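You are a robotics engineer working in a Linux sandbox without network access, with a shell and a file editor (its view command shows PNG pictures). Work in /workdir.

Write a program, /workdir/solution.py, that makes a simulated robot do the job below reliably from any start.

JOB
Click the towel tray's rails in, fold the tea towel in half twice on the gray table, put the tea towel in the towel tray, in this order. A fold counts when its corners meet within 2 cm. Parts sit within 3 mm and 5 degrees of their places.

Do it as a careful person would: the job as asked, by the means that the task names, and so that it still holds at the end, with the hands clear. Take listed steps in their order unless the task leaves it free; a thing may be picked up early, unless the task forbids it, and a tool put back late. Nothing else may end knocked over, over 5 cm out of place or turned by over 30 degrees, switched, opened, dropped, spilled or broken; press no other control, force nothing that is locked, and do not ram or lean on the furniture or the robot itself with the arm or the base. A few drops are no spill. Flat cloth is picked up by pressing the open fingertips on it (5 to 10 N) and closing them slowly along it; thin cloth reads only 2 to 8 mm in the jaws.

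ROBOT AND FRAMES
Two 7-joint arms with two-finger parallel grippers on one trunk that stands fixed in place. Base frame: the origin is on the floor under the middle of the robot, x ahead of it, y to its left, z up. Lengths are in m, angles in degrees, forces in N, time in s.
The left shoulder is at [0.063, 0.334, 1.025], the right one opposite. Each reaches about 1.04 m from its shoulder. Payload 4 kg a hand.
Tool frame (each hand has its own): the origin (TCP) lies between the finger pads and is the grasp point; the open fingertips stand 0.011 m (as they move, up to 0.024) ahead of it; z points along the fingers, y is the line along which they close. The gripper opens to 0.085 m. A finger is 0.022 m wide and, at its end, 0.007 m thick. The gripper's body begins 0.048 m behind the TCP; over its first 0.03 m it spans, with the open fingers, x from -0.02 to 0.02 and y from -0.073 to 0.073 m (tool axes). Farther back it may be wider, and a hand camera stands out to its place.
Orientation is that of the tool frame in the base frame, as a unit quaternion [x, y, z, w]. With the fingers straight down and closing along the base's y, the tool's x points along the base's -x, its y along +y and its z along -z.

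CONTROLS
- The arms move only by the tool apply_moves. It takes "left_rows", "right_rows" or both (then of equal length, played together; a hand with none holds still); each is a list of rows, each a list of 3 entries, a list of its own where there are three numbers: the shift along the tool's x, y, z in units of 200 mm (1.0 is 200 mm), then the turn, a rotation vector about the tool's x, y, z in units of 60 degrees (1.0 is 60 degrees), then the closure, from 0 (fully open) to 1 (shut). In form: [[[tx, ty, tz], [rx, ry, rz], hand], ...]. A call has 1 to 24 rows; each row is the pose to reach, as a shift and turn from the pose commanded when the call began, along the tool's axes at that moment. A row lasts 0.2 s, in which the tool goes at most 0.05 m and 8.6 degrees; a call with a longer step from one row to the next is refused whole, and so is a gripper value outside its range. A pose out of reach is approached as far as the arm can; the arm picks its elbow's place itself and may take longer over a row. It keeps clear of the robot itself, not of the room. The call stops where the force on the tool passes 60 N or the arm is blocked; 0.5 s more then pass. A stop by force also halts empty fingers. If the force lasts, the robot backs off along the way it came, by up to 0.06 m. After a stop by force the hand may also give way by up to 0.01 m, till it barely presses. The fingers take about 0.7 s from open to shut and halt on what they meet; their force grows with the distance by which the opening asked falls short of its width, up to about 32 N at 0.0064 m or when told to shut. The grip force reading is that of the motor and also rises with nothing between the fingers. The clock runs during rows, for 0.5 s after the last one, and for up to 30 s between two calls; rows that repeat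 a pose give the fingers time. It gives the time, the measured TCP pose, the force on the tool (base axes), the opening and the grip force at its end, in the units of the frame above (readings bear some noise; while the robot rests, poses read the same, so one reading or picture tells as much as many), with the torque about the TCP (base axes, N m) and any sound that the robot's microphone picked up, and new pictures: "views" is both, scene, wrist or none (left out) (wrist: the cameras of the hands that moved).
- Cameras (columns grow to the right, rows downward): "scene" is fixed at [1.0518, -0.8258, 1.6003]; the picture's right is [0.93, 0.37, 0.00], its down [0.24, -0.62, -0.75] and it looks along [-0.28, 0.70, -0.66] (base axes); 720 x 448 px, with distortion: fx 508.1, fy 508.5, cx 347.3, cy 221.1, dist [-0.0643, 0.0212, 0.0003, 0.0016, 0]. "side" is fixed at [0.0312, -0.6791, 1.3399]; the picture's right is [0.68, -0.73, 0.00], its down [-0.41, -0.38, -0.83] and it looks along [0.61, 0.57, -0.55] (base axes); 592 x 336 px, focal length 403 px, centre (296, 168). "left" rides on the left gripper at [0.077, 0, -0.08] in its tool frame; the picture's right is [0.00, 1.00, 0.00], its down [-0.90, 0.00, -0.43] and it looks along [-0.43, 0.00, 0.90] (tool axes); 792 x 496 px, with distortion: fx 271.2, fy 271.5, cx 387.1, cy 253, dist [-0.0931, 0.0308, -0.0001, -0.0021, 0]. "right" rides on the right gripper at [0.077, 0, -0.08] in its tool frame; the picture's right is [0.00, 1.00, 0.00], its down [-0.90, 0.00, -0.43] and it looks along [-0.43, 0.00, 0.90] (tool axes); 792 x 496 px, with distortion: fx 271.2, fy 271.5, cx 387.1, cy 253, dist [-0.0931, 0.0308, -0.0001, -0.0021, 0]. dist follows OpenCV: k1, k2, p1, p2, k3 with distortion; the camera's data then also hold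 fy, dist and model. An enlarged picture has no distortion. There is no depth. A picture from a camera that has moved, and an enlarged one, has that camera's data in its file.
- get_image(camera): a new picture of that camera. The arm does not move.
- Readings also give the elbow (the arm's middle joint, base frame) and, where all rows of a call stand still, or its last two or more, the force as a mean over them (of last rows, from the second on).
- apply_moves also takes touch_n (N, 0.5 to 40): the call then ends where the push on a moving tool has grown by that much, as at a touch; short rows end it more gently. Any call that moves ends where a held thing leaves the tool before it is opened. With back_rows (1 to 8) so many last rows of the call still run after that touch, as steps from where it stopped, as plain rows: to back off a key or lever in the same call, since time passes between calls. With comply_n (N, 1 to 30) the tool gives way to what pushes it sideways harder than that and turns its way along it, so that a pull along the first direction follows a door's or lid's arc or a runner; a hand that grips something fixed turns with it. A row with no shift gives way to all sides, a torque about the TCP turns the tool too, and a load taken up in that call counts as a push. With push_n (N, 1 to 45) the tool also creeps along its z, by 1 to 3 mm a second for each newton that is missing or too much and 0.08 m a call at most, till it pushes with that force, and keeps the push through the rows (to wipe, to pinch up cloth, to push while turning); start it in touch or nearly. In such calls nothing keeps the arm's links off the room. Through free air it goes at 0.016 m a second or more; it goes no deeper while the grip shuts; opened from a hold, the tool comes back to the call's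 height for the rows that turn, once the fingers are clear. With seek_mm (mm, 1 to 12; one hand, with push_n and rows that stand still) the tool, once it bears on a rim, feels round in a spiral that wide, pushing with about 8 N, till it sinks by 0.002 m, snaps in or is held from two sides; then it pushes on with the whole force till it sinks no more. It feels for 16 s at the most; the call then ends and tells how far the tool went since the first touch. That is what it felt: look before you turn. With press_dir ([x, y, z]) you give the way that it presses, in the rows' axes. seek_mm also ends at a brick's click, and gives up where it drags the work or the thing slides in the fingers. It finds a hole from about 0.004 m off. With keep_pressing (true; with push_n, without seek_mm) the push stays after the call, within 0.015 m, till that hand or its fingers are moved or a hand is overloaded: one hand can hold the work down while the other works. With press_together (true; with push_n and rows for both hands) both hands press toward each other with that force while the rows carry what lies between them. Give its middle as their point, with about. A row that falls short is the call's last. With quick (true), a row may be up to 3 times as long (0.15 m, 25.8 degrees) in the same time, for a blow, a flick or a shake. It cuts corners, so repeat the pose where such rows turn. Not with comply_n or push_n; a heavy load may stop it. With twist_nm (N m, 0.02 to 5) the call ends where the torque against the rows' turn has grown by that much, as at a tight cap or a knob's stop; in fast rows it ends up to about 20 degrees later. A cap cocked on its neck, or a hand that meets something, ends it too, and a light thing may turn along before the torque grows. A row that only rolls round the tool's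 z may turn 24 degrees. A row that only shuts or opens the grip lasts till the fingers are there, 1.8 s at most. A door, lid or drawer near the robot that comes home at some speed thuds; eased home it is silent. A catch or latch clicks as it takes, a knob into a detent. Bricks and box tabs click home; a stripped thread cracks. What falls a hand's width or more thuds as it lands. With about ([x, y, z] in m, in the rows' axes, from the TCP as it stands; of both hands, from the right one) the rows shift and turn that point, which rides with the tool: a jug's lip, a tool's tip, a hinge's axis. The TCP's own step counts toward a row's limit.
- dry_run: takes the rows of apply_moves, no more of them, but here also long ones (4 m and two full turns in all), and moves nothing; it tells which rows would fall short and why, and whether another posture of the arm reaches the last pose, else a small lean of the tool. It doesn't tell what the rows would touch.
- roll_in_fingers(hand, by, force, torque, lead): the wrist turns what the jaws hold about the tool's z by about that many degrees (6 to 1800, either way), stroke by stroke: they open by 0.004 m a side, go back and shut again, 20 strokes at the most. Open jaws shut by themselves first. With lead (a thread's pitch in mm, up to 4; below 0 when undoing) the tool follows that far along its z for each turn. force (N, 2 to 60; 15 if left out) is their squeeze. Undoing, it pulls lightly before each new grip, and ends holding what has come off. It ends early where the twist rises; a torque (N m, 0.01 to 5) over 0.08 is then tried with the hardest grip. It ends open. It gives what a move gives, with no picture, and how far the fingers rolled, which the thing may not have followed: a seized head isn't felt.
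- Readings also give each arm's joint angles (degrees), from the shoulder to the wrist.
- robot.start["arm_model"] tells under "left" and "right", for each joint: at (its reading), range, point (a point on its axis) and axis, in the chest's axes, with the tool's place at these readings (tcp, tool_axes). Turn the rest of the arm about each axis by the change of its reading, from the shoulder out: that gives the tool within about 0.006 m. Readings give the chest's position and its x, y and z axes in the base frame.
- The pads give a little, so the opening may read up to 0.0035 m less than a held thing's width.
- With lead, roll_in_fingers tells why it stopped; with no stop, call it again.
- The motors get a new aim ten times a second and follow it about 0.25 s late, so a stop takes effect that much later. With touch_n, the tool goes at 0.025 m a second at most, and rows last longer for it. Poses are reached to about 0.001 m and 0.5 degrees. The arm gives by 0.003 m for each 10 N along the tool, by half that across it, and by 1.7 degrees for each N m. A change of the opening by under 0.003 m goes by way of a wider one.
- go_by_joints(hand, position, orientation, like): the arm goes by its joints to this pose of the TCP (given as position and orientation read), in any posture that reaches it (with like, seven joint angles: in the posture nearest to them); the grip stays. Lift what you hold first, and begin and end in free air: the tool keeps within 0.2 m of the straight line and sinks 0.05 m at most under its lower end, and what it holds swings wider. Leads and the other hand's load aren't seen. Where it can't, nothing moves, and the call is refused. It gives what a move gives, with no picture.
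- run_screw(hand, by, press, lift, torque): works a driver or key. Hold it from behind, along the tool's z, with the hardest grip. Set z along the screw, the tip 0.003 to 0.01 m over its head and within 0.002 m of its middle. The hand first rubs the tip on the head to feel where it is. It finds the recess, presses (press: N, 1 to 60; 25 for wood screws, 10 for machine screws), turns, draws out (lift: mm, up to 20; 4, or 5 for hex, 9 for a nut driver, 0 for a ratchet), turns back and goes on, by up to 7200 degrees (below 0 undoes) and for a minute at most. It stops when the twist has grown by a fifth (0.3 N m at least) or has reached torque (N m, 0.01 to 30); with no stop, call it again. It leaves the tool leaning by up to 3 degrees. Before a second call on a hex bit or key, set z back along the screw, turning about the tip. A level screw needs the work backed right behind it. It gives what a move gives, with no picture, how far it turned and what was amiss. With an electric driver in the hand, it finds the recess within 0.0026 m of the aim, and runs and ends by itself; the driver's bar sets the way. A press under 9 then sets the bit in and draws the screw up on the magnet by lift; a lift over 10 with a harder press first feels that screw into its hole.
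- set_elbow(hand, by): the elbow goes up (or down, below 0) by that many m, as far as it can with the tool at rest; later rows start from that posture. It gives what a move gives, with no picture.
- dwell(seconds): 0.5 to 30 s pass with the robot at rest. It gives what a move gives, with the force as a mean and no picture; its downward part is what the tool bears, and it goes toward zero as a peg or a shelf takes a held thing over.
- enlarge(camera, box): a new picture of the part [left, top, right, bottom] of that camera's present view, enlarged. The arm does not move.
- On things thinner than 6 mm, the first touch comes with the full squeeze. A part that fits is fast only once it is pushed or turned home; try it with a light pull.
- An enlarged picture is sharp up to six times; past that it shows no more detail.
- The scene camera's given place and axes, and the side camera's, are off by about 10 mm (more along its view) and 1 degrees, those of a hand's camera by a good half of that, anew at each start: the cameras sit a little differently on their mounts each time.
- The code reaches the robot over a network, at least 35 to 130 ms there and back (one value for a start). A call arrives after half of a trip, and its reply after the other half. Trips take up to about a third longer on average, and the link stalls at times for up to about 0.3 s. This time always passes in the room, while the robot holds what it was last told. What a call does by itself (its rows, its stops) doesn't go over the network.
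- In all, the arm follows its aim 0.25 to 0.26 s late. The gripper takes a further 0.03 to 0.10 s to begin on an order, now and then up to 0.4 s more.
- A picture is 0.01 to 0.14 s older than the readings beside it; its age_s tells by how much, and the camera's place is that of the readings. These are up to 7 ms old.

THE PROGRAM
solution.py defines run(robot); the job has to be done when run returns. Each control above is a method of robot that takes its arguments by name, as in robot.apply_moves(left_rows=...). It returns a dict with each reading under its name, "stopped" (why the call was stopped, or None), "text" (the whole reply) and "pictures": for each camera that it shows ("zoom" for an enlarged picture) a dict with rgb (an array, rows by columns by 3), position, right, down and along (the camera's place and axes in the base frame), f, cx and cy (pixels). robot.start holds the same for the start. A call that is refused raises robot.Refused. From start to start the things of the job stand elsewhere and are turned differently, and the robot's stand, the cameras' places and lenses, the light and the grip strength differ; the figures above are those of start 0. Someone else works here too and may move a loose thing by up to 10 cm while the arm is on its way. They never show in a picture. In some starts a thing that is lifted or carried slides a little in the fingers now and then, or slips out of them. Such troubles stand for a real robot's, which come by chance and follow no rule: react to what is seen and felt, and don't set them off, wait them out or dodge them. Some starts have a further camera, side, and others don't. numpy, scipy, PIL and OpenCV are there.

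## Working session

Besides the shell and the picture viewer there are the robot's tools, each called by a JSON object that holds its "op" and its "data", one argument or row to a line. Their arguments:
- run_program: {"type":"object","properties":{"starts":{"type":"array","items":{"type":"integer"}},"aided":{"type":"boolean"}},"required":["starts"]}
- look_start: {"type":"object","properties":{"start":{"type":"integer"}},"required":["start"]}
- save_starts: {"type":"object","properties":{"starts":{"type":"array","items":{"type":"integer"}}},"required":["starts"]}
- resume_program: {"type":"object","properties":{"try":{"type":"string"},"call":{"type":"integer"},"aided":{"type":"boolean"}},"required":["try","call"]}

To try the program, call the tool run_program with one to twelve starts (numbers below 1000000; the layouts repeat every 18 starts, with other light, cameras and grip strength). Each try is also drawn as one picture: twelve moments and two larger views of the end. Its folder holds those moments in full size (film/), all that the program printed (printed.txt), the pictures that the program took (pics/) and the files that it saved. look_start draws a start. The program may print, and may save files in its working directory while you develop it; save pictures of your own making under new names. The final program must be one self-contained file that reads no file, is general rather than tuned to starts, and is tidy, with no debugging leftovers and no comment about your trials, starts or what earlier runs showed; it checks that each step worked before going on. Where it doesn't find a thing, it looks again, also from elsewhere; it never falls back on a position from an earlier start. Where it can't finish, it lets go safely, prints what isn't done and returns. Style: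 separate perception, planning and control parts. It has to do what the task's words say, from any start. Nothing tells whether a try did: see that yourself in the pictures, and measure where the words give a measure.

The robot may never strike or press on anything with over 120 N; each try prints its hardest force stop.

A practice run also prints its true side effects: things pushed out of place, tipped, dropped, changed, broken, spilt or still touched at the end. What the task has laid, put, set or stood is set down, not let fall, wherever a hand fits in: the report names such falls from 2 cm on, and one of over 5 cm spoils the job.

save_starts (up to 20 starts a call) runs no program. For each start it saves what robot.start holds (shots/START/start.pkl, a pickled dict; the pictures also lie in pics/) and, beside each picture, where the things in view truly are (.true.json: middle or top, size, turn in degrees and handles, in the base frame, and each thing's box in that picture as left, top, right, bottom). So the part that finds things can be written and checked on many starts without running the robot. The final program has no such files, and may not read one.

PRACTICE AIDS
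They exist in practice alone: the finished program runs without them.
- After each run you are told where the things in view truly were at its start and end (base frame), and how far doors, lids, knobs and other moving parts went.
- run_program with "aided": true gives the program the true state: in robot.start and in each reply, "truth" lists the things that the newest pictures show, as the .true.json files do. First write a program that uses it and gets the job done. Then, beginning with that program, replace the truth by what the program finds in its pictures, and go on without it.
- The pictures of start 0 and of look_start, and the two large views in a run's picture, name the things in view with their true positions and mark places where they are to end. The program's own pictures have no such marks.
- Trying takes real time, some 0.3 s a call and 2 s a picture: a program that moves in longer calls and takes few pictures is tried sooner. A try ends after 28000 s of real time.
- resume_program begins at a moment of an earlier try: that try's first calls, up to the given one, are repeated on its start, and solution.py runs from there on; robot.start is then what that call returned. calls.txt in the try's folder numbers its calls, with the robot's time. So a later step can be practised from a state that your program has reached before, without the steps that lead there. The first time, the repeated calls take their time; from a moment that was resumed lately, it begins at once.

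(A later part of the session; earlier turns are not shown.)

{"op": "run_program", "data": {
  "starts": [2011,2012,2013,2014,2016,2017,141415,271820,314162,577215,693147,866027]
}}

```text
start 2011: the program ran to its end; ended at 841 s after 387 calls; force stops 0; side effects: none; picture: runs/116_start2011/film.png
truly, at the start (base frame, m): long rail middle [0.749, 0.433, 0.757], turned 94.0 degrees; long rail middle [0.739, 0.333, 0.757], turned -87.0 degrees; short rail middle [0.657, 0.383, 0.757], turned 8.0 degrees; short rail middle [0.652, -0.081, 0.757], turned -56.0 degrees; tea towel middle [0.777, 0.104, 0.758], its own corners [[0.686, 0.204, 0.741], [0.706, 0.049, 0.741], [0.901, 0.025, 0.742], [0.873, 0.233, 0.742]], 23% lying open; gray table top [0.845, 0.025, 0.74], turned -90.0 degrees; towel tray top [0.71, -0.35, 0.749], turned -90.0 degrees; door lever middle [0.339, 0.622, 1.021], turned to -0.0 degrees (shut 0.0, open 40.0); towel tray middle [0.71, -0.35, 0.747], turned -90.0 degrees
truly, at the end (base frame, m): long rail middle [0.709, -0.225, 0.766], turned -90.0 degrees; long rail middle [0.708, -0.475, 0.766], turned 90.0 degrees; short rail middle [0.859, -0.351, 0.766], turned 90.0 degrees; short rail middle [0.559, -0.35, 0.766], turned -90.0 degrees; tea towel middle [0.719, -0.342, 0.752], its own corners [[0.606, -0.261, 0.753], [0.61, -0.261, 0.752], [0.609, -0.26, 0.75], [0.604, -0.263, 0.755]], 26% lying open; gray table top [0.845, 0.025, 0.74], turned -90.0 degrees; towel tray top [0.709, -0.35, 0.749], turned -90.0 degrees; towel tray middle [0.709, -0.35, 0.747], turned -90.0 degrees; door lever middle [0.339, 0.622, 1.021], turned to -0.0 degrees (shut 0.0, open 40.0)
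truly, parts that move: door lever turns from 0 (shut) to 40 (open) degrees: -0 at the start, -0 to -0 on the way, -0 at the end
Done: the rails are clicked in and the towel lies in the tray, folded twice.

start 2012: the program ran to its end; ended at 835 s after 383 calls; force stops 0; side effects: none; picture: runs/116_start2012/film.png
truly, at the start (base frame, m): long rail middle [0.704, 0.512, 0.757], turned 88.0 degrees; long rail middle [0.739, 0.443, 0.757], turned -85.0 degrees; short rail middle [0.655, 0.288, 0.757], turned -154.0 degrees; short rail middle [0.731, -0.119, 0.757], turned 146.0 degrees; tea towel middle [0.777, 0.104, 0.758], its own corners [[0.686, 0.204, 0.741], [0.706, 0.05, 0.741], [0.901, 0.025, 0.742], [0.873, 0.234, 0.742]], 23% lying open; gray table top [0.845, 0.025, 0.74], turned -90.0 degrees; towel tray top [0.71, -0.35, 0.749], turned -90.0 degrees; towel tray middle [0.71, -0.35, 0.747], turned -90.0 degrees; door lever middle [0.339, 0.622, 1.021], turned to -0.0 degrees (shut 0.0, open 40.0)
truly, at the end (base frame, m): long rail middle [0.707, -0.225, 0.766], turned -90.0 degrees; long rail middle [0.708, -0.475, 0.766], turned -90.0 degrees; short rail middle [0.857, -0.35, 0.766], turned -90.0 degrees; short rail middle [0.557, -0.351, 0.766], turned 90.0 degrees; tea towel middle [0.715, -0.347, 0.752], its own corners [[0.597, -0.27, 0.754], [0.599, -0.273, 0.751], [0.599, -0.272, 0.75], [0.599, -0.272, 0.757]], 25% lying open; gray table top [0.845, 0.025, 0.74], turned -90.0 degrees; towel tray top [0.707, -0.35, 0.749], turned -90.0 degrees; towel tray middle [0.707, -0.35, 0.747], turned -90.0 degrees; door lever middle [0.339, 0.622, 1.021], turned to -0.0 degrees (shut 0.0, open 40.0)
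truly, parts that move: door lever turns from 0 (shut) to 40 (open) degrees: -0 at the start, -0 to -0 on the way, -0 at the end
Done: the rails are clicked in and the towel lies in the tray, folded twice.

start 2013: the program ran to its end; ended at 760 s after 355 calls; force stops 0; side effects: none; picture: runs/116_start2013/film.png
truly, at the start (base frame, m): long rail middle [0.678, 0.438, 0.757], turned 80.0 degrees; long rail middle [0.763, 0.352, 0.757], turned -85.0 degrees; short rail middle [0.656, 0.218, 0.757], turned 156.0 degrees; short rail middle [0.719, -0.182, 0.757], turned 30.0 degrees; tea towel middle [0.797, 0.05, 0.759], its own corners [[0.691, 0.141, 0.741], [0.729, -0.023, 0.741], [0.914, -0.037, 0.741], [0.843, 0.186, 0.741]], 24% lying open; gray table top [0.845, -0.025, 0.74], turned -90.0 degrees; towel tray top [0.71, -0.4, 0.749], turned -90.0 degrees; towel tray middle [0.71, -0.4, 0.747], turned -90.0 degrees; door lever middle [0.339, 0.572, 1.021], turned to -0.0 degrees (shut 0.0, open 40.0)
truly, at the end (base frame, m): long rail middle [0.711, -0.277, 0.766], turned -90.0 degrees; long rail middle [0.71, -0.527, 0.766], turned -90.0 degrees; short rail middle [0.861, -0.402, 0.766], turned 89.0 degrees; short rail middle [0.561, -0.401, 0.766], turned 90.0 degrees; tea towel middle [0.715, -0.397, 0.752], its own corners [[0.598, -0.319, 0.754], [0.6, -0.317, 0.751], [0.602, -0.317, 0.75], [0.6, -0.323, 0.755]], 26% lying open; gray table top [0.845, -0.025, 0.74], turned -90.0 degrees; towel tray top [0.711, -0.402, 0.749], turned -90.0 degrees; towel tray middle [0.711, -0.402, 0.747], turned -90.0 degrees; door lever middle [0.339, 0.572, 1.021], turned to -0.0 degrees (shut 0.0, open 40.0)
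truly, parts that move: door lever turns from 0 (shut) to 40 (open) degrees: -0 at the start, -0 to -0 on the way, -0 at the end
Done: the rails are clicked in and the towel lies in the tray, folded twice.

start 2014: the program ran to its end; ended at 1783 s after 948 calls; force stops 0; side effects: none; picture: runs/116_start2014/film.png
truly, at the start (base frame, m): long rail middle [0.715, 0.478, 0.757], turned 77.0 degrees; long rail middle [0.706, 0.293, 0.757], turned -88.0 degrees; short rail middle [0.698, 0.332, 0.757], turned 3.0 degrees; short rail middle [0.715, -0.06, 0.757], turned 168.0 degrees; tea towel middle [0.777, 0.104, 0.758], its own corners [[0.686, 0.204, 0.741], [0.706, 0.05, 0.741], [0.901, 0.025, 0.742], [0.873, 0.234, 0.742]], 23% lying open; gray table top [0.845, 0.025, 0.74], turned -90.0 degrees; towel tray top [0.71, -0.35, 0.749], turned -90.0 degrees; door lever middle [0.339, 0.622, 1.021], turned to -0.0 degrees (shut 0.0, open 40.0)
truly, at the end (base frame, m): long rail middle [0.712, -0.224, 0.766], turned -91.0 degrees; long rail middle [0.708, -0.474, 0.766], turned 89.0 degrees; short rail middle [0.86, -0.352, 0.766], turned 89.0 degrees; short rail middle [0.56, -0.347, 0.766], turned 89.0 degrees; tea towel middle [0.715, -0.345, 0.752], its own corners [[0.602, -0.265, 0.756], [0.601, -0.266, 0.752], [0.601, -0.263, 0.75], [0.603, -0.269, 0.758]], 26% lying open; gray table top [0.845, 0.025, 0.74], turned -90.0 degrees; towel tray top [0.71, -0.349, 0.749], turned -91.0 degrees; towel tray middle [0.71, -0.349, 0.747], turned -91.0 degrees; door lever middle [0.339, 0.622, 1.021], turned to -0.0 degrees (shut 0.0, open 40.0)
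truly, parts that move: door lever turns from 0 (shut) to 40 (open) degrees: -0 at the start, -0 to -0 on the way, -0 at the end
Rails: stopped in row 7 (right hand): the held thing left the tool; the commanded pose is now the measured one; looking again.
Rails: a rail did not click in; looking again.
Rails: stopped in row 15 (right hand): the held thing left the tool; the commanded pose is now the measured one; looking again.
Rails: stopped in row 7 (right hand): the held thing left the tool; the commanded pose is now the measured one; looking again.
Rails: a rail went in without a click, and is being turned over; looking again.
Rails: stopped in row 12 (right hand): the held thing left the tool; the commanded pose is now the measured one; looking again.
Rails: stopped in row 7 (right hand): the held thing left the tool; the commanded pose is now the measured one; looking again.
Rails: stopped in row 7 (right hand): the held thing left the tool; the commanded pose is now the measured one; looking again.
Rails: stopped in row 7 (left hand): the held thing left the tool; the commanded pose is now the measured one; looking again.
Rails: a rail went in without a click, and is being turned over; looking again.
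Done: the rails are clicked in and the towel lies in the tray, folded twice.

start 2016: the program ran to its end; ended at 861 s after 385 calls; force stops 0; side effects: none; picture: runs/116_start2016/film.png
truly, at the start (base frame, m): long rail middle [0.654, 0.44, 0.757], turned 83.0 degrees; long rail middle [0.771, 0.302, 0.757], turned -82.0 degrees; short rail middle [0.769, 0.366, 0.757], turned 4.0 degrees; short rail middle [0.687, -0.14, 0.757], turned 24.0 degrees; tea towel middle [0.777, 0.104, 0.758], its own corners [[0.686, 0.204, 0.741], [0.706, 0.049, 0.741], [0.901, 0.025, 0.742], [0.873, 0.233, 0.742]], 23% lying open; gray table top [0.845, 0.025, 0.74], turned -90.0 degrees; towel tray top [0.71, -0.35, 0.749], turned -90.0 degrees; towel tray middle [0.71, -0.35, 0.747], turned -90.0 degrees; door lever middle [0.339, 0.622, 1.021], turned to -0.0 degrees (shut 0.0, open 40.0)
truly, at the end (base frame, m): long rail middle [0.707, -0.225, 0.766], turned -89.0 degrees; long rail middle [0.711, -0.475, 0.766], turned -89.0 degrees; short rail middle [0.859, -0.348, 0.766], turned 91.0 degrees; short rail middle [0.559, -0.351, 0.766], turned 91.0 degrees; tea towel middle [0.715, -0.343, 0.752], its own corners [[0.597, -0.267, 0.755], [0.614, -0.279, 0.751], [0.6, -0.266, 0.75], [0.598, -0.271, 0.757]], 26% lying open; gray table top [0.845, 0.025, 0.74], turned -90.0 degrees; towel tray top [0.709, -0.35, 0.749], turned -89.0 degrees; towel tray middle [0.709, -0.35, 0.747], turned -89.0 degrees; door lever middle [0.339, 0.622, 1.021], turned to -0.0 degrees (shut 0.0, open 40.0)
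truly, parts that move: door lever turns from 0 (shut) to 40 (open) degrees: -0 at the start, -0 to -0 on the way, -0 at the end
Done: the rails are clicked in and the towel lies in the tray, folded twice.

start 2017: the program ran to its end; ended at 931 s after 412 calls; force stops 0; side effects: none; picture: runs/116_start2017/film.png
truly, at the start (base frame, m): long rail middle [0.679, 0.36, 0.757], turned -79.0 degrees; long rail middle [0.746, 0.425, 0.757], turned 91.0 degrees; short rail middle [0.714, 0.175, 0.757], turned -15.0 degrees; short rail middle [0.766, -0.222, 0.757], turned 22.0 degrees; tea towel middle [0.777, 0.004, 0.758], its own corners [[0.686, 0.104, 0.741], [0.706, -0.051, 0.741], [0.901, -0.075, 0.742], [0.873, 0.133, 0.742]], 23% lying open; gray table top [0.845, -0.075, 0.74], turned -90.0 degrees; towel tray top [0.71, -0.45, 0.749], turned -90.0 degrees; door lever middle [0.339, 0.522, 1.021], turned to -0.0 degrees (shut 0.0, open 40.0); towel tray middle [0.71, -0.45, 0.747], turned -90.0 degrees
truly, at the end (base frame, m): long rail middle [0.71, -0.575, 0.766], turned 90.0 degrees; long rail middle [0.709, -0.325, 0.766], turned 90.0 degrees; short rail middle [0.86, -0.45, 0.766], turned -90.0 degrees; short rail middle [0.56, -0.451, 0.766], turned 90.0 degrees; tea towel middle [0.724, -0.446, 0.753], its own corners [[0.615, -0.358, 0.751], [0.608, -0.387, 0.75], [0.622, -0.351, 0.75], [0.609, -0.363, 0.754]], 27% lying open; gray table top [0.845, -0.075, 0.74], turned -90.0 degrees; towel tray top [0.71, -0.45, 0.749], turned -90.0 degrees; door lever middle [0.339, 0.522, 1.021], turned to -0.0 degrees (shut 0.0, open 40.0); towel tray middle [0.71, -0.45, 0.747], turned -90.0 degrees
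truly, parts that move: door lever turns from 0 (shut) to 40 (open) degrees: -0 at the start, -0 to -0 on the way, -0 at the end
Towel: the fingers have no hold of the towel; looking again.
Done: the rails are clicked in and the towel lies in the tray, folded twice.

start 141415: the program ran to its end; ended at 828 s after 384 calls; force stops 0; side effects: none; picture: runs/116_start141415/film.png
truly, at the start (base frame, m): long rail middle [0.692, 0.395, 0.757], turned -78.0 degrees; long rail middle [0.662, 0.258, 0.757], turned -89.0 degrees; short rail middle [0.65, 0.322, 0.757], turned -174.0 degrees; short rail middle [0.76, -0.23, 0.757], turned 174.0 degrees; tea towel middle [0.745, 0.052, 0.76], its own corners [[0.643, 0.146, 0.741], [0.667, -0.015, 0.741], [0.865, -0.029, 0.741], [0.807, 0.194, 0.741]], 25% lying open; gray table top [0.845, -0.075, 0.74], turned -90.0 degrees; towel tray top [0.71, -0.45, 0.749], turned -90.0 degrees; door lever middle [0.339, 0.522, 1.021], turned to -0.0 degrees (shut 0.0, open 40.0); towel tray middle [0.71, -0.45, 0.747], turned -90.0 degrees
truly, at the end (base frame, m): long rail middle [0.706, -0.324, 0.766], turned -89.0 degrees; long rail middle [0.711, -0.574, 0.766], turned -89.0 degrees; short rail middle [0.858, -0.445, 0.766], turned -89.0 degrees; short rail middle [0.558, -0.452, 0.766], turned 91.0 degrees; tea towel middle [0.716, -0.443, 0.752], its own corners [[0.598, -0.367, 0.753], [0.599, -0.369, 0.751], [0.601, -0.367, 0.75], [0.601, -0.37, 0.756]], 26% lying open; gray table top [0.845, -0.075, 0.74], turned -90.0 degrees; towel tray top [0.708, -0.449, 0.749], turned -89.0 degrees; door lever middle [0.339, 0.522, 1.021], turned to -0.0 degrees (shut 0.0, open 40.0);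 towel tray middle [0.708, -0.449, 0.747], turned -89.0 degrees
truly, parts that move: door lever turns from 0 (shut) to 40 (open) degrees: -0 at the start, -0 to -0 on the way, -0 at the end
Done: the rails are clicked in and the towel lies in the tray, folded twice.

start 271820: the program ran to its end; ended at 952 s after 458 calls; force stops 0; side effects: none; picture: runs/116_start271820/film.png
truly, at the start (base frame, m): long rail middle [0.68, 0.41, 0.757], turned -96.0 degrees; long rail middle [0.699, 0.221, 0.757], turned -91.0 degrees; short rail middle [0.692, 0.325, 0.757], turned -10.0 degrees; short rail middle [0.707, -0.215, 0.757], turned -22.0 degrees; tea towel middle [0.777, 0.004, 0.758], its own corners [[0.686, 0.104, 0.741], [0.706, -0.051, 0.741], [0.901, -0.075, 0.742], [0.873, 0.133, 0.742]], 23% lying open; gray table top [0.845, -0.075, 0.74], turned -90.0 degrees; towel tray top [0.71, -0.45, 0.749], turned -90.0 degrees; door lever middle [0.339, 0.522, 1.021], turned to -0.0 degrees (shut 0.0, open 40.0); towel tray middle [0.71, -0.45, 0.747], turned -90.0 degrees
truly, at the end (base frame, m): long rail middle [0.709, -0.324, 0.766], turned 90.0 degrees; long rail middle [0.709, -0.574, 0.766], turned 90.0 degrees; short rail middle [0.859, -0.45, 0.766], turned -90.0 degrees; short rail middle [0.559, -0.449, 0.766], turned 90.0 degrees; tea towel middle [0.718, -0.445, 0.752], its own corners [[0.598, -0.368, 0.755], [0.621, -0.379, 0.751], [0.606, -0.366, 0.751], [0.6, -0.37, 0.757]], 26% lying open; gray table top [0.845, -0.075, 0.74], turned -90.0 degrees; towel tray top [0.709, -0.449, 0.749], turned -90.0 degrees; door lever middle [0.339, 0.522, 1.021], turned to -0.0 degrees (shut 0.0, open 40.0);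 towel tray middle [0.709, -0.449, 0.747], turned -90.0 degrees
truly, parts that move: door lever turns from 0 (shut) to 40 (open) degrees: -0 at the start, -0 to -0 on the way, -0 at the end
Rails: stopped in row 15 (right hand): the held thing left the tool; the commanded pose is now the measured one; looking again.
Done: the rails are clicked in and the towel lies in the tray, folded twice.

start 314162: the program ran to its end; ended at 1481 s after 759 calls; force stops 0; side effects: none; picture: runs/116_start314162/film.png
truly, at the start (base frame, m): long rail middle [0.657, 0.399, 0.757], turned -96.0 degrees; long rail middle [0.73, 0.302, 0.757], turned 77.0 degrees; short rail middle [0.728, 0.208, 0.757], turned -171.0 degrees; short rail middle [0.74, -0.211, 0.757], turned 157.0 degrees; tea towel middle [0.777, 0.004, 0.758], its own corners [[0.686, 0.104, 0.741], [0.706, -0.05, 0.741], [0.901, -0.075, 0.742], [0.873, 0.134, 0.742]], 23% lying open; gray table top [0.845, -0.075, 0.74], turned -90.0 degrees; towel tray top [0.71, -0.45, 0.749], turned -90.0 degrees; door lever middle [0.339, 0.522, 1.021], turned to -0.0 degrees (shut 0.0, open 40.0)
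truly, at the end (base frame, m): long rail middle [0.71, -0.325, 0.766], turned 90.0 degrees; long rail middle [0.709, -0.575, 0.766], turned -90.0 degrees; short rail middle [0.859, -0.451, 0.766], turned -90.0 degrees; short rail middle [0.559, -0.45, 0.766], turned 90.0 degrees; tea towel middle [0.724, -0.447, 0.752], its own corners [[0.605, -0.375, 0.755], [0.606, -0.373, 0.751], [0.605, -0.375, 0.75], [0.608, -0.376, 0.757]], 26% lying open; gray table top [0.845, -0.075, 0.74], turned -90.0 degrees; towel tray top [0.709, -0.45, 0.749], turned -90.0 degrees; door lever middle [0.339, 0.522, 1.021], turned to -0.0 degrees (shut 0.0, open 40.0); towel tray middle [0.709, -0.45, 0.747], turned -90.0 degrees
truly, parts that move: door lever turns from 0 (shut) to 40 (open) degrees: -0 at the start, -0 to -0 on the way, -0 at the end
Rails: stopped in row 13 (right hand): the held thing left the tool; the commanded pose is now the measured one; looking again.
Rails: the fingers missed a rail; looking again.
Rails: stopped in row 18 (right hand): the held thing left the tool; the commanded pose is now the measured one; looking again.
Rails: stopped in row 7 (right hand): the held thing left the tool; the commanded pose is now the measured one; looking again.
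Rails: stopped in row 3 (right hand): the held thing left the tool; the commanded pose is now the measured one; looking again.
Rails: stopped in row 12 (left hand): the held thing left the tool; the commanded pose is now the measured one; looking again.
Rails: stopped in row 9 (left hand): the held thing left the tool; the commanded pose is now the measured one; looking again.
Rails: stopped in row 7 (right hand): the held thing left the tool; the commanded pose is now the measured one; looking again.
Done: the rails are clicked in and the towel lies in the tray, folded twice.

start 577215: the program ran to its end; ended at 792 s after 356 calls; force stops 0; side effects: none; picture: runs/116_start577215/film.png
truly, at the start (base frame, m): long rail middle [0.663, 0.345, 0.757], turned -95.0 degrees; long rail middle [0.735, 0.421, 0.757], turned -104.0 degrees; short rail middle [0.651, 0.189, 0.757], turned -161.0 degrees; short rail middle [0.766, -0.289, 0.757], turned 180.0 degrees; tea towel middle [0.777, 0.004, 0.758], its own corners [[0.686, 0.104, 0.741], [0.706, -0.051, 0.741], [0.901, -0.075, 0.742], [0.873, 0.133, 0.742]], 23% lying open; gray table top [0.845, -0.075, 0.74], turned -90.0 degrees; towel tray top [0.71, -0.45, 0.749], turned -90.0 degrees; door lever middle [0.339, 0.522, 1.021], turned to -0.0 degrees (shut 0.0, open 40.0); towel tray middle [0.71, -0.45, 0.747], turned -90.0 degrees
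truly, at the end (base frame, m): long rail middle [0.711, -0.575, 0.766], turned -89.0 degrees; long rail middle [0.706, -0.325, 0.766], turned 91.0 degrees; short rail middle [0.858, -0.446, 0.766], turned 91.0 degrees; short rail middle [0.559, -0.453, 0.766], turned 91.0 degrees; tea towel middle [0.718, -0.444, 0.752], its own corners [[0.6, -0.37, 0.756], [0.602, -0.37, 0.752], [0.601, -0.369, 0.75], [0.601, -0.373, 0.757]], 26% lying open; gray table top [0.845, -0.075, 0.74], turned -90.0 degrees; towel tray top [0.708, -0.45, 0.749], turned -89.0 degrees; door lever middle [0.339, 0.522, 1.021], turned to -0.0 degrees (shut 0.0, open 40.0); towel tray middle [0.708, -0.45, 0.747], turned -89.0 degrees
truly, parts that move: door lever turns from 0 (shut) to 40 (open) degrees: -0 at the start, -0 to -0 on the way, -0 at the end
Done: the rails are clicked in and the towel lies in the tray, folded twice.

start 693147: the program ran to its end; ended at 1454 s after 732 calls; force stops 0; side effects: none; picture: runs/116_start693147/film.png
truly, at the start (base frame, m): long rail middle [0.654, 0.45, 0.757], turned -92.0 degrees; long rail middle [0.679, 0.349, 0.757], turned -76.0 degrees; short rail middle [0.649, 0.167, 0.757], turned -29.0 degrees; short rail middle [0.662, -0.143, 0.757], turned 168.0 degrees; tea towel middle [0.777, 0.004, 0.758], its own corners [[0.686, 0.104, 0.741], [0.706, -0.051, 0.741], [0.901, -0.075, 0.742], [0.873, 0.133, 0.742]], 23% lying open; gray table top [0.845, -0.075, 0.74], turned -90.0 degrees; towel tray top [0.71, -0.45, 0.749], turned -90.0 degrees; door lever middle [0.339, 0.522, 1.021], turned to -0.0 degrees (shut 0.0, open 40.0); towel tray middle [0.71, -0.45, 0.747], turned -90.0 degrees
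truly, at the end (base frame, m): long rail middle [0.71, -0.326, 0.766], turned -90.0 degrees; long rail middle [0.708, -0.576, 0.766], turned -91.0 degrees; short rail middle [0.859, -0.452, 0.766], turned 90.0 degrees; short rail middle [0.559, -0.449, 0.766], turned 90.0 degrees; tea towel middle [0.716, -0.447, 0.752], its own corners [[0.597, -0.368, 0.754], [0.603, -0.369, 0.752], [0.603, -0.367, 0.75], [0.601, -0.371, 0.756]], 26% lying open; gray table top [0.845, -0.075, 0.74], turned -90.0 degrees; towel tray top [0.709, -0.451, 0.749], turned -91.0 degrees; door lever middle [0.339, 0.522, 1.021], turned to -0.0 degrees (shut 0.0, open 40.0); towel tray middle [0.709, -0.451, 0.747], turned -91.0 degrees
truly, parts that move: door lever turns from 0 (shut) to 40 (open) degrees: -0 at the start, -0 to -0 on the way, -0 at the end
Rails: stopped in row 14 (right hand): the held thing left the tool; the commanded pose is now the measured one; looking again.
Rails: a rail did not click in; looking again.
Rails: stopped in row 17 (right hand): the held thing left the tool; the commanded pose is now the measured one; looking again.
Rails: stopped in row 24 (right hand): the held thing left the tool; the commanded pose is now the measured one; looking again.
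Rails: stopped in row 14 (right hand): the held thing left the tool; the commanded pose is now the measured one; looking again.
Rails: stopped in row 7 (right hand): the held thing left the tool; the commanded pose is now the measured one; looking again.
Rails: stopped in row 17 (left hand): the held thing left the tool; the commanded pose is now the measured one; looking again.
Done: the rails are clicked in and the towel lies in the tray, folded twice.

start 866027: the program ran to its end; ended at 813 s after 362 calls; force stops 0; side effects: none; picture: runs/116_start866027/film.png
truly, at the start (base frame, m): long rail middle [0.689, 0.142, 0.757], turned 93.0 degrees; long rail middle [0.761, 0.393, 0.757], turned 75.0 degrees; short rail middle [0.658, 0.256, 0.757], turned -11.0 degrees; short rail middle [0.734, -0.243, 0.757], turned 158.0 degrees; tea towel middle [0.777, 0.004, 0.758], its own corners [[0.686, 0.104, 0.741], [0.706, -0.051, 0.741], [0.901, -0.075, 0.742], [0.873, 0.133, 0.742]], 23% lying open; gray table top [0.845, -0.075, 0.74], turned -90.0 degrees; towel tray top [0.71, -0.45, 0.749], turned -90.0 degrees; towel tray middle [0.71, -0.45, 0.747], turned -90.0 degrees; door lever middle [0.339, 0.522, 1.021], turned to -0.0 degrees (shut 0.0, open 40.0)
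truly, at the end (base frame, m): long rail middle [0.71, -0.575, 0.766], turned 90.0 degrees; long rail middle [0.709, -0.325, 0.766], turned -90.0 degrees; short rail middle [0.859, -0.449, 0.766], turned -90.0 degrees; short rail middle [0.559, -0.451, 0.766], turned 90.0 degrees; tea towel middle [0.723, -0.445, 0.752], its own corners [[0.6, -0.372, 0.754], [0.621, -0.382, 0.751], [0.61, -0.368, 0.75], [0.603, -0.372, 0.757]], 26% lying open; gray table top [0.845, -0.075, 0.74], turned -90.0 degrees; towel tray top [0.709, -0.45, 0.749], turned -90.0 degrees; door lever middle [0.339, 0.522, 1.021], turned to -0.0 degrees (shut 0.0, open 40.0); towel tray middle [0.709, -0.45, 0.747], turned -90.0 degrees
truly, parts that move: door lever turns from 0 (shut) to 40 (open) degrees: -0 at the start, -0 to -0 on the way, -0 at the end
Done: the rails are clicked in and the towel lies in the tray, folded twice.
```

```bash
cd /workdir; cat src/24_towel.py src/42_plan_towel.py
```

```text
def closed(cells, radius):
    """The cells with all gaps narrower than twice the radius filled."""
    return ndimage.distance_transform_edt(ndimage.distance_transform_edt(~cells) < radius / MAP.cell) >= radius / MAP.cell


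def green_cells(view, height):
    """The map cells that show the towel's green checks, and all that the view shows."""
    green, seen = view.sample(view.greenness, MAP.level(height))
    return ndimage.binary_opening((green > 0.55) & seen), seen


def towel_cells(view, height, checks, seen):
    """The map cells that the towel covers, its pale stripes included."""
    level = MAP.level(height)
    if not checks.any():
        return checks
    away = ndimage.distance_transform_edt(~checks) * MAP.cell
    plain = seen & ~ndimage.binary_dilation(view.sample(view.light_wood | view.dark_wood, level)[0] > 0.5, iterations=2)
    red, green, blue = cv2.split(view.sample(cv2.GaussianBlur(view.colour, (0, 0), 0.7), level)[0])
    bare = (plain & (away > 1.3 * STRIPE) & (green > 0.5)).astype(float)

    def excess(values):
        return values - ndimage.gaussian_filter(values * bare, 4) / (ndimage.gaussian_filter(bare, 4) + 1e-6)

    paleness = excess((2 * green - red - blue) / (green + 0.1)) / 0.12 + np.clip(excess(green) - 0.1, 0, 1) / 0.2
    cells = closed(checks | ndimage.binary_opening(plain & (away < 1.25 * STRIPE) & (paleness > 0.55)), STRIPE)
    return ndimage.binary_fill_holes(largest_patch(cells))


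def polygon_area(points):
    x, y = np.moveaxis(np.asarray(points), -1, 0)
    return (x * np.roll(y, -1, -1) - y * np.roll(x, -1, -1)).sum(axis=-1) / 2


class Sheet:
    """The towel as seen from above. Its corners run anticlockwise: near left, near right, far right, far left."""

    def __init__(self, cells, checks):
        self.cells, self.checks = cells, checks
        self.area = cells.sum() * MAP.cell ** 2
        self.middle = MAP.xy[cells].mean(axis=0)
        self.depth = ndimage.distance_transform_edt(cells) * MAP.cell
        contours, _ = cv2.findContours(cells.astype(np.uint8), cv2.RETR_EXTERNAL, cv2.CHAIN_APPROX_NONE)
        outline = MAP.corner + MAP.cell * max(contours, key=len)[:, 0, ::-1]
        self.outline = outline if polygon_area(outline) > 0 else outline[::-1]
        self.corners = np.array([self._sharpened(index) for index in self._widest_four()])
        self.facing(0)

    def facing(self, yaw):
        """Count the corners as seen when looking this way."""
        ahead, left = heading(yaw), heading(yaw + 90)
        self.corners = max((np.roll(self.corners, turn, 0) for turn in range(4)),
                           key=lambda c: (c[0] - c[1] + c[3] - c[2]) @ left + (c[2] - c[1] + c[3] - c[0]) @ ahead)
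        return self

    def _widest_four(self):
        """The four points of the outline that span the most area."""
        hull = np.sort(cv2.convexHull((self.outline * 1000).astype(np.float32), returnPoints=False).ravel())
        fours = np.array(list(itertools.combinations(hull[::1 + len(hull) // 50], 4)))
        return fours[np.argmax(polygon_area(self.outline[fours]))]

    def _sharpened(self, index):
        """Where the edges on either side of a blunt corner meet, if they are straight."""
        lines = []
        for side in (-1, 1):
            edge = self.outline.take(index + side * np.arange(6, 30), axis=0, mode="wrap")
            normal = np.linalg.svd(edge - edge.mean(axis=0))[2][1]
            normal *= np.sign(normal @ (edge.mean(axis=0) - self.middle))
            lines.append([*normal, normal @ edge.mean(axis=0) + MAP.cell / 2])
        meeting = np.linalg.lstsq(np.array(lines)[:, :2], np.array(lines)[:, 2], rcond=None)[0]
        return meeting if norm(meeting - self.outline[index]) < 0.012 else self.outline[index]

    @property
    def yaw(self):
        return angle_of(self.corners[2:].sum(axis=0) - self.corners[:2].sum(axis=0))

    def between(self, first, second):
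        return (self.corners[first] + self.corners[second]) / 2

    def span(self, first, second):
        return norm(self.corners[first] - self.corners[second])

    def side(self, first, second):
        """The middle of the outline between two corners, whatever the corners themselves do."""
        away = norm(self.outline - self.between(first, second))
        return np.median(self.outline[away < away.min() + 0.3 * self.span(first, second)], axis=0)

    def midline(self, share):
        """The middle of a cut across the sheet that has this share of it on its near side."""
        along = MAP.xy[self.cells] @ heading(self.yaw)
        return MAP.xy[self.cells][np.abs(along - np.quantile(along, share)) < 0.012].mean(axis=0)

    def far_left(self):
        """The far left corner as told from the checks, since the pale hem beyond them is easily missed."""
        x, y = MAP.xy[self.checks & self.cells].T
        return np.array([np.sort(x[y > y.max() - 0.075])[-40:].mean() + 0.006, np.sort(y[x > x.max() - 0.05])[-30:].mean()])

    def raggedness(self):
        """How far the outline strays from the straight sides between the corners."""
        sides = (self.corners * 1000).astype(np.float32)
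        return max(abs(cv2.pointPolygonTest(sides, tuple(point * 1000), True)) for point in self.outline) / 1000

    def inside(self, point, depth):
        """The place nearest to a point that lies at least this far within the outline."""
        places = MAP.xy[self.depth >= min(depth, self.depth.max())]
        return places[np.argmin(norm(places - point))]

    def matches(self, view):
        """Whether a close view shows the checks where they were."""
        checks, seen = green_cells(view, 0.002)
        near = seen & (norm(MAP.xy - view.origin[:2]) < 0.12) & ndimage.maximum_filter(self.cells | checks, 9)
        return near.any() and np.mean((checks == self.checks)[near]) > 0.78


def find_towel(view, height=0.002, beyond=0.0):
    """The towel at this height over the table, or the part of it that lies beyond some x."""
    checks, seen = green_cells(view, height)
    cells = towel_cells(view, height, checks & (MAP.xy[..., 0] > beyond), seen)
    return Sheet(cells, checks) if cells.sum() * MAP.cell ** 2 > 0.008 else None


def tip_length(opening):
    """How far the fingertips stand ahead of the TCP."""
    return TIP - 0.013 * (opening / FULL_OPENING) ** 2.3


def touching(xy, height, axes, opening=0.0):
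    """The pose that has the lowest edge of the fingertips at this height over a place."""
    edge = -np.clip(8 * axes[2, 0], -1, 1) * FINGER_HALF_WIDTH
    return Pose(above(xy, height) - axes @ [edge, 0, tip_length(opening)], axes)


def on_lower_pad(shut, opening):
    """The pose of an opened hand whose lower fingertip is where it would be in this pose with the fingers shut."""
    return Pose(shut.point([0, np.sign(shut.axes[2, 1]) * opening / 2, TIP - tip_length(opening)]), shut.axes)


def overhead_pose(hand, xy, height, yaw=0.0):
    """A pose whose camera sees the table all round a place, with the fingers out of the way."""
    for shortfall in np.arange(0, 0.4, 0.01):
        pose = camera_over(xy - [shortfall, 0], height, turning([0, -np.degrees(shortfall / height), 0]) @ hand_axes(yaw, 4))
        if within_reach(hand, pose, 0.015):
            break
    return pose


def rectangle(middle, size):
    """Corners of a rectangle with its first side along y, in the order of a sheet's."""
    return middle + np.array([[-1, 1], [-1, -1], [1, -1], [1, 1]]) * size[::-1] / 2


STRIP, PACKET = TOWEL * [1, 0.5], TOWEL[::-1] / 2
PLEAT, OVERHANG, PACKET_TURN = 0.045, 0.025, 15


def towel_lane(tray):
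    """The y at which the towel is worked on: between the arms, and clear of the tray."""
    return max(0.02, tray.xy[1] + TRAY_HALF[1] + 0.055 + TOWEL[0] / 2)


def strip_lane(tray, table):
    """The y at which the strip is folded. The left elbow then needs room from the wall and what is fixed to it."""
    return np.clip(table.wall - 0.56, tray.xy[1] + 0.36, tray.xy[1] + 0.39)


FAR_EDGE = (3, 2)
EDGES = ((0, 1), FAR_EDGE, (1, 2), (0, 3))
DIAGONALS = ((0, 2), (1, 3))


def slack(sheet, goal):
    """By how much each edge and diagonal of the sheet is shorter than that of the goal."""
    return {pair: norm(goal[pair[0]] - goal[pair[1]]) - sheet.span(*pair) for pair in EDGES + DIAGONALS}


def lies_flat(sheet, size, tolerance):
    """Whether the sheet is a smooth rectangle of this size."""
    short = slack(sheet, rectangle(sheet.middle, size))
    return (max(abs(short[pair]) for pair in EDGES) < tolerance and sheet.raggedness() < tolerance + 0.003
            and abs(short[DIAGONALS[0]] - short[DIAGONALS[1]]) < 2.5 * tolerance)


class Spreading:
    """Chooses the pairs of strokes, each (start, end), that smooth the towel out onto a goal."""

    def __init__(self, goal, tolerance, first_pair=None):
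        self.goal, self.tolerance, self.first_pair = goal, tolerance, first_pair
        self.pulled, self.stretched = [], set()

    def done(self, sheet):
        return lies_flat(sheet, TOWEL, self.tolerance) and norm(sheet.corners - self.goal).max() < 0.03

    def stuck(self, sheet):
        """Whether more strokes are of no use. An edge that stays short when pulled has an end turned over."""
        short = slack(sheet, self.goal)
        shortest = max(EDGES, key=short.get)
        limit = self.tolerance if shortest in self.pulled[-1:] else 0.016
        return len(self.pulled) > 7 or (shortest in self.stretched and short[shortest] > limit)

    def next_strokes(self, sheet):
        """Pull the two corners that need it most. Pairs just pulled wait for the others."""
        short, off = slack(sheet, self.goal), norm(sheet.corners - self.goal)
        need = {pair: short[pair] * (1 if pair in EDGES else 0.4) + 0.15 * off[list(pair)].sum() + 0.003 for pair in short}
        for age, pair in enumerate(reversed(self.pulled[-3:])):
            need[pair] *= 0.25 * (age + 1)
        return self._pull(sheet, self.first_pair if self.first_pair and not self.pulled else max(need, key=need.get))

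    def _pull(self, sheet, pair):
        """Draw two corners apart, a little beyond their goals."""
        goal, strokes = self.goal, []
        self.pulled.append(pair)
        if sheet.area > 0.8 * TOWEL.prod():
            self.stretched.add(pair)
        for corner, other in (pair, pair[::-1]):
            start = sheet.inside(sheet.corners[corner], 0.016 if sheet.area > 0.4 * TOWEL.prod() else 0.012)
            inward = unit(unit(goal[corner - 1] - goal[corner]) + unit(goal[corner - 3] - goal[corner]))
            end = goal[corner] + inward * norm(start - sheet.corners[corner]) + 0.004 * unit(goal[corner] - goal[other])
            strokes.append((start, end))
        return strokes


def tucked_end(sheet, tried):
    """The end, left (1) or right (-1), that is less square and so more likely turned over. 0 if neither is to blame."""
    if min(sheet.span(0, 1), sheet.span(3, 2)) > TOWEL[0] - 0.008 or sheet.area < 0.7 * TOWEL.prod() \
            or np.count_nonzero(tried) == 2:
        return 0
    along = MAP.xy[sheet.cells] @ unit(sheet.between(0, 3) - sheet.between(1, 2))

    def fullness(end):
        return np.sum(end * along > np.max(end * along) - 0.05) * MAP.cell ** 2 / (0.05 * TOWEL[1])

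    return min((-1, 1), key=lambda end: fullness(end) + 0.05 * tried.count(end))


def stroke_attitudes(hand, stroke, table):
    """The attitudes, each as (cost, lean, axes), in which this hand can draw its fingertips along a stroke."""
    outward = angle_of(np.mean(stroke, axis=0) - SHOULDER[hand][:2])
    for turn, lean in itertools.product((0, -25, 25), range(4, 53, 6)):
        axes = hand_axes(outward + turn, lean)
        poses = [touching(xy, height, axes) for xy in stroke for height in (0, 0.08)]
        if all(usable(hand, pose, table, spare=0.008) for pose in poses):
            crowding = max(0, max(elbow_at(hand, pose, 30)[1] for pose in poses) + 0.06 - table.wall)
            yield lean + 0.2 * abs(turn) + 1000 * crowding, lean, axes


def share_strokes(strokes, table):
    """Give each hand one of two strokes, as (start, end, axes), so that the arms keep clear of each other."""
    plans = []
    for order in (strokes, strokes[::-1]):
        options = [list(stroke_attitudes(hand, stroke, table)) for hand, stroke in zip(HANDS, order)]
        for (left_cost, left_lean, left), (right_cost, right_lean, right) in itertools.product(*options):
            plans.append((left_cost + right_cost + 2 * max(0, abs(left_lean - right_lean) - 12),
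                          {"left": (*order[0], left), "right": (*order[1], right)}))
    for _, plan in sorted(plans, key=lambda entry: entry[0]):
        if all(clearance({hand: touching(start + share * (end - start), 0, axes)
                          for hand, (start, end, axes) in plan.items()}) > 0.03 for share in (0, 0.5, 1)):
            return plan
    return None


class Hanger:
    """Hands that hold the towel's top edge and move as one body."""

    def __init__(self, poses, middle, yaw):
        self.poses, self.middle, self.yaw = poses, middle, yaw

    def at(self, x, y, height, yaw, pitch):
        """The poses with the held edge here, and the fingers tipped forward by `pitch` or as far as reach demands."""
        for angle in np.arange(pitch, pitch + 60, 2):
            turn = turning(-angle * np.append(heading(yaw), 0)) @ turning((yaw - self.yaw) * UP)
            poses = {hand: Pose(above((x, y), height) + turn @ (pose.position - self.middle), turn @ pose.axes)
                     for hand, pose in self.poses.items()}
            if all(within_reach(hand, pose, 0.012) for hand, pose in poses.items()):
                break
        return poses

    def through(self, stations):
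        """Paths through stations (x, y, height, yaw, pitch), starting from the first."""
        stations = np.array(stations, float)
        steps = [self.at(*(start + share * (end - start))) for start, end in zip(stations, stations[1:])
                 for share in np.linspace(0, 1, 2 + int(norm((end - start)[:3]) / 0.06))[1:]]
        return {hand: [step[hand] for step in steps] for hand in self.poses}


def way_up(hanger, station):
    """Stations that lift the towel straight off the table and take it to a station."""
    x, y, z = hanger.middle
    return [(x, y, z - TABLE_Z, hanger.yaw, 0), (x, y, station[2] + 0.015, hanger.yaw, 0), station]


def way_back(edge, y, over_edge):
    """Stations that lay the hanging towel down toward the robot, if need be till its held edge is off the table.

    Its hem first trails over the table for a while, or it would end up turned under.
    """
    drop = TOWEL[1] - PLEAT
    ending = ((0.11, 0.17), (0.015, 0.03), (-0.012, 0.012)) if over_edge else ((0.14, 0.15), (0.06, 0.012))
    return [(edge + ahead, y, height, 90, 0) for ahead, height in (
        (drop + 0.095, drop + 0.025), (drop + 0.08, drop - 0.02), (drop - 0.06, drop - 0.035), *ending)]


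def way_ahead_over_edge(edge, y):
    """Stations that draw two hanging layers onto the table. Its edge wipes their corners flat."""
    drop = (TOWEL[1] - PLEAT) / 2 + 0.01
    return [(edge + ahead, y, height, 90, 0)
            for ahead, height in ((-0.055, drop + 0.015), (-0.055, drop - 0.06), (0.05, drop - 0.06), (drop + 0.05, 0.008))]


def sliding(pose, pivot, shift, turn):
    """Poses in small steps that turn a hand about a pivot while they shift it."""
    return [pose.swung(pivot, share * turn).moved(share * np.append(shift, 0))
            for share in np.linspace(0, 1, 2 + int(max(norm(shift) / 0.006, abs(turn) / 2.4)))]


def edging(pose, fold, goal_x):
    """Poses that work the packet's fold back to some x in a zigzag. Pushed straight, it would stick on a finger pad."""
    return [pose.swung(fold, share * PACKET_TURN).moved([share * (goal_x - fold[0]), 0.016 * sway, 0])
            for share, sway in zip(np.linspace(0, 1, 24), itertools.cycle((-1, 0, 1, 0)))]


def turning_holds(far, near):
    """How the fingertips bear on two places, so that the arms stay apart as they turn their line straight ahead."""
    yaw = angle_of(far - near)
    leader, side = ("left", 1) if yaw > -45 else ("right", -1)
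    return {leader: (far, hand_axes(yaw - 30 * side, 35)), other_hand(leader): (near, hand_axes(yaw - 15 * side, 22))}


def strip_holds(middle, yaw):
    return turning_holds(middle + 0.145 * heading(yaw), middle - 0.138 * heading(yaw))


def packet_hold(middle, yaw):
    """How the left hand bears on the packet: as upright as its reach allows."""
    for lean in range(0, 50, 5):
        axes = hand_axes(yaw, lean)
        if within_reach("left", touching(middle, 0.06, axes), 0.015):
            break
    return {"left": (middle, axes)}


def jaws_at_corners(y, table):
    """Both hands as shelves for the corners of the strip's overhanging end, and the stations that lead there.

    They pass in front of the end and come up from below, since it droops.
    """
    x = table.front - 0.015
    hanger = Hanger({hand: Pose(above((x, y + aside), 0), hand_axes(yaw, 60)).backed(TIP)
                     for hand, aside, yaw in (("left", 0.06, -90), ("right", -0.037, 90))}, above((x, y), 0), 90)
    return hanger, [(x + ahead, y, height, 90, 82) for ahead, height in (
        (-0.01, 0.14), (-0.025, 0.06), (-0.03, -0.035), (0, -0.035), (-0.012, -0.004), (0, -0.001))]


def way_up_from_edge(start):
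    """Stations that raise the strip's end, and draw half of the strip up with it."""
    x, y = start[:2]
    return [start, *((x + ahead, y, height, 90, pitch) for ahead, height, pitch in (
        (-0.015, 0.04, 55), (-0.035, 0.1, 20), (-0.064, 0.17, 0), (-0.044, 0.235, 0), (0.036, 0.235, 0)))]


def way_onto_end(x, y):
    """Stations that lay the held end of the strip on the other one. The last one brushes it flat."""
    return [(x + ahead, y + 0.002, height, 90, 0) for ahead, height in ((-0.097, 0.08), (-0.018, 0.025), (0.028, 0.025))]


def jaws_at_edge(y, table):
    """The right hand as a shelf at the table's front edge, and the stations that lead there.

    It comes in aslant, since straight on its wrist would meet the trunk. The packet is turned a little to face it.
    """
    x, yaw = table.front - 0.014, 90 + PACKET_TURN
    hanger = Hanger({"right": Pose(above((x, y + 0.01), 0), hand_axes(90, 30)).backed(TIP)}, above((x, y), 0), 90)
    return hanger, [(x + ahead, y + 0.012, height, yaw, pitch) for ahead, height, pitch in (
        (0.03, 0.12, 25), (-0.02, 0.06, 60), (-0.01, 0.01, 91), (0.002, -0.003, 91))]


def way_off_edge(start, goal_y):
    """Stations that draw the folded towel off the table's edge and carry it along in front of the table."""
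    x, y, _, yaw, _ = start
    return [start, (x - 0.015, y, 0.04, yaw, 65), (x - 0.03, y, 0.14, yaw, 25), (x - 0.035, y, 0.25, yaw, 0),
            (x - 0.035, goal_y, 0.25, 90, 0)]


def way_into_tray(tray, table):
    """Stations that draw the folded towel up over the table's edge and the near rail into the tray."""
    edge = table.front - tray.xy[0]
    return [(*tray.at(along), height, 90 + tray.yaw, 0) for along, height in (
        (edge - 0.05, 0.25), (edge - 0.05, 0.11), (-0.13, 0.11), (-0.06, 0.07), (0.02, 0.03), (0.08, 0.024))]


def way_over_hem(tray, opening):
    """Poses that pass the fingertips just over the towel in the tray, and up over its loose end."""
    return [touching(tray.at(along, 0.04), TRAY_FLOOR + height, hand_axes(tray.yaw), opening)
            for along, height in ((-0.015, 0.045), (-0.015, 0.013), (-0.055, 0.013), (-0.092, 0.033))]
```

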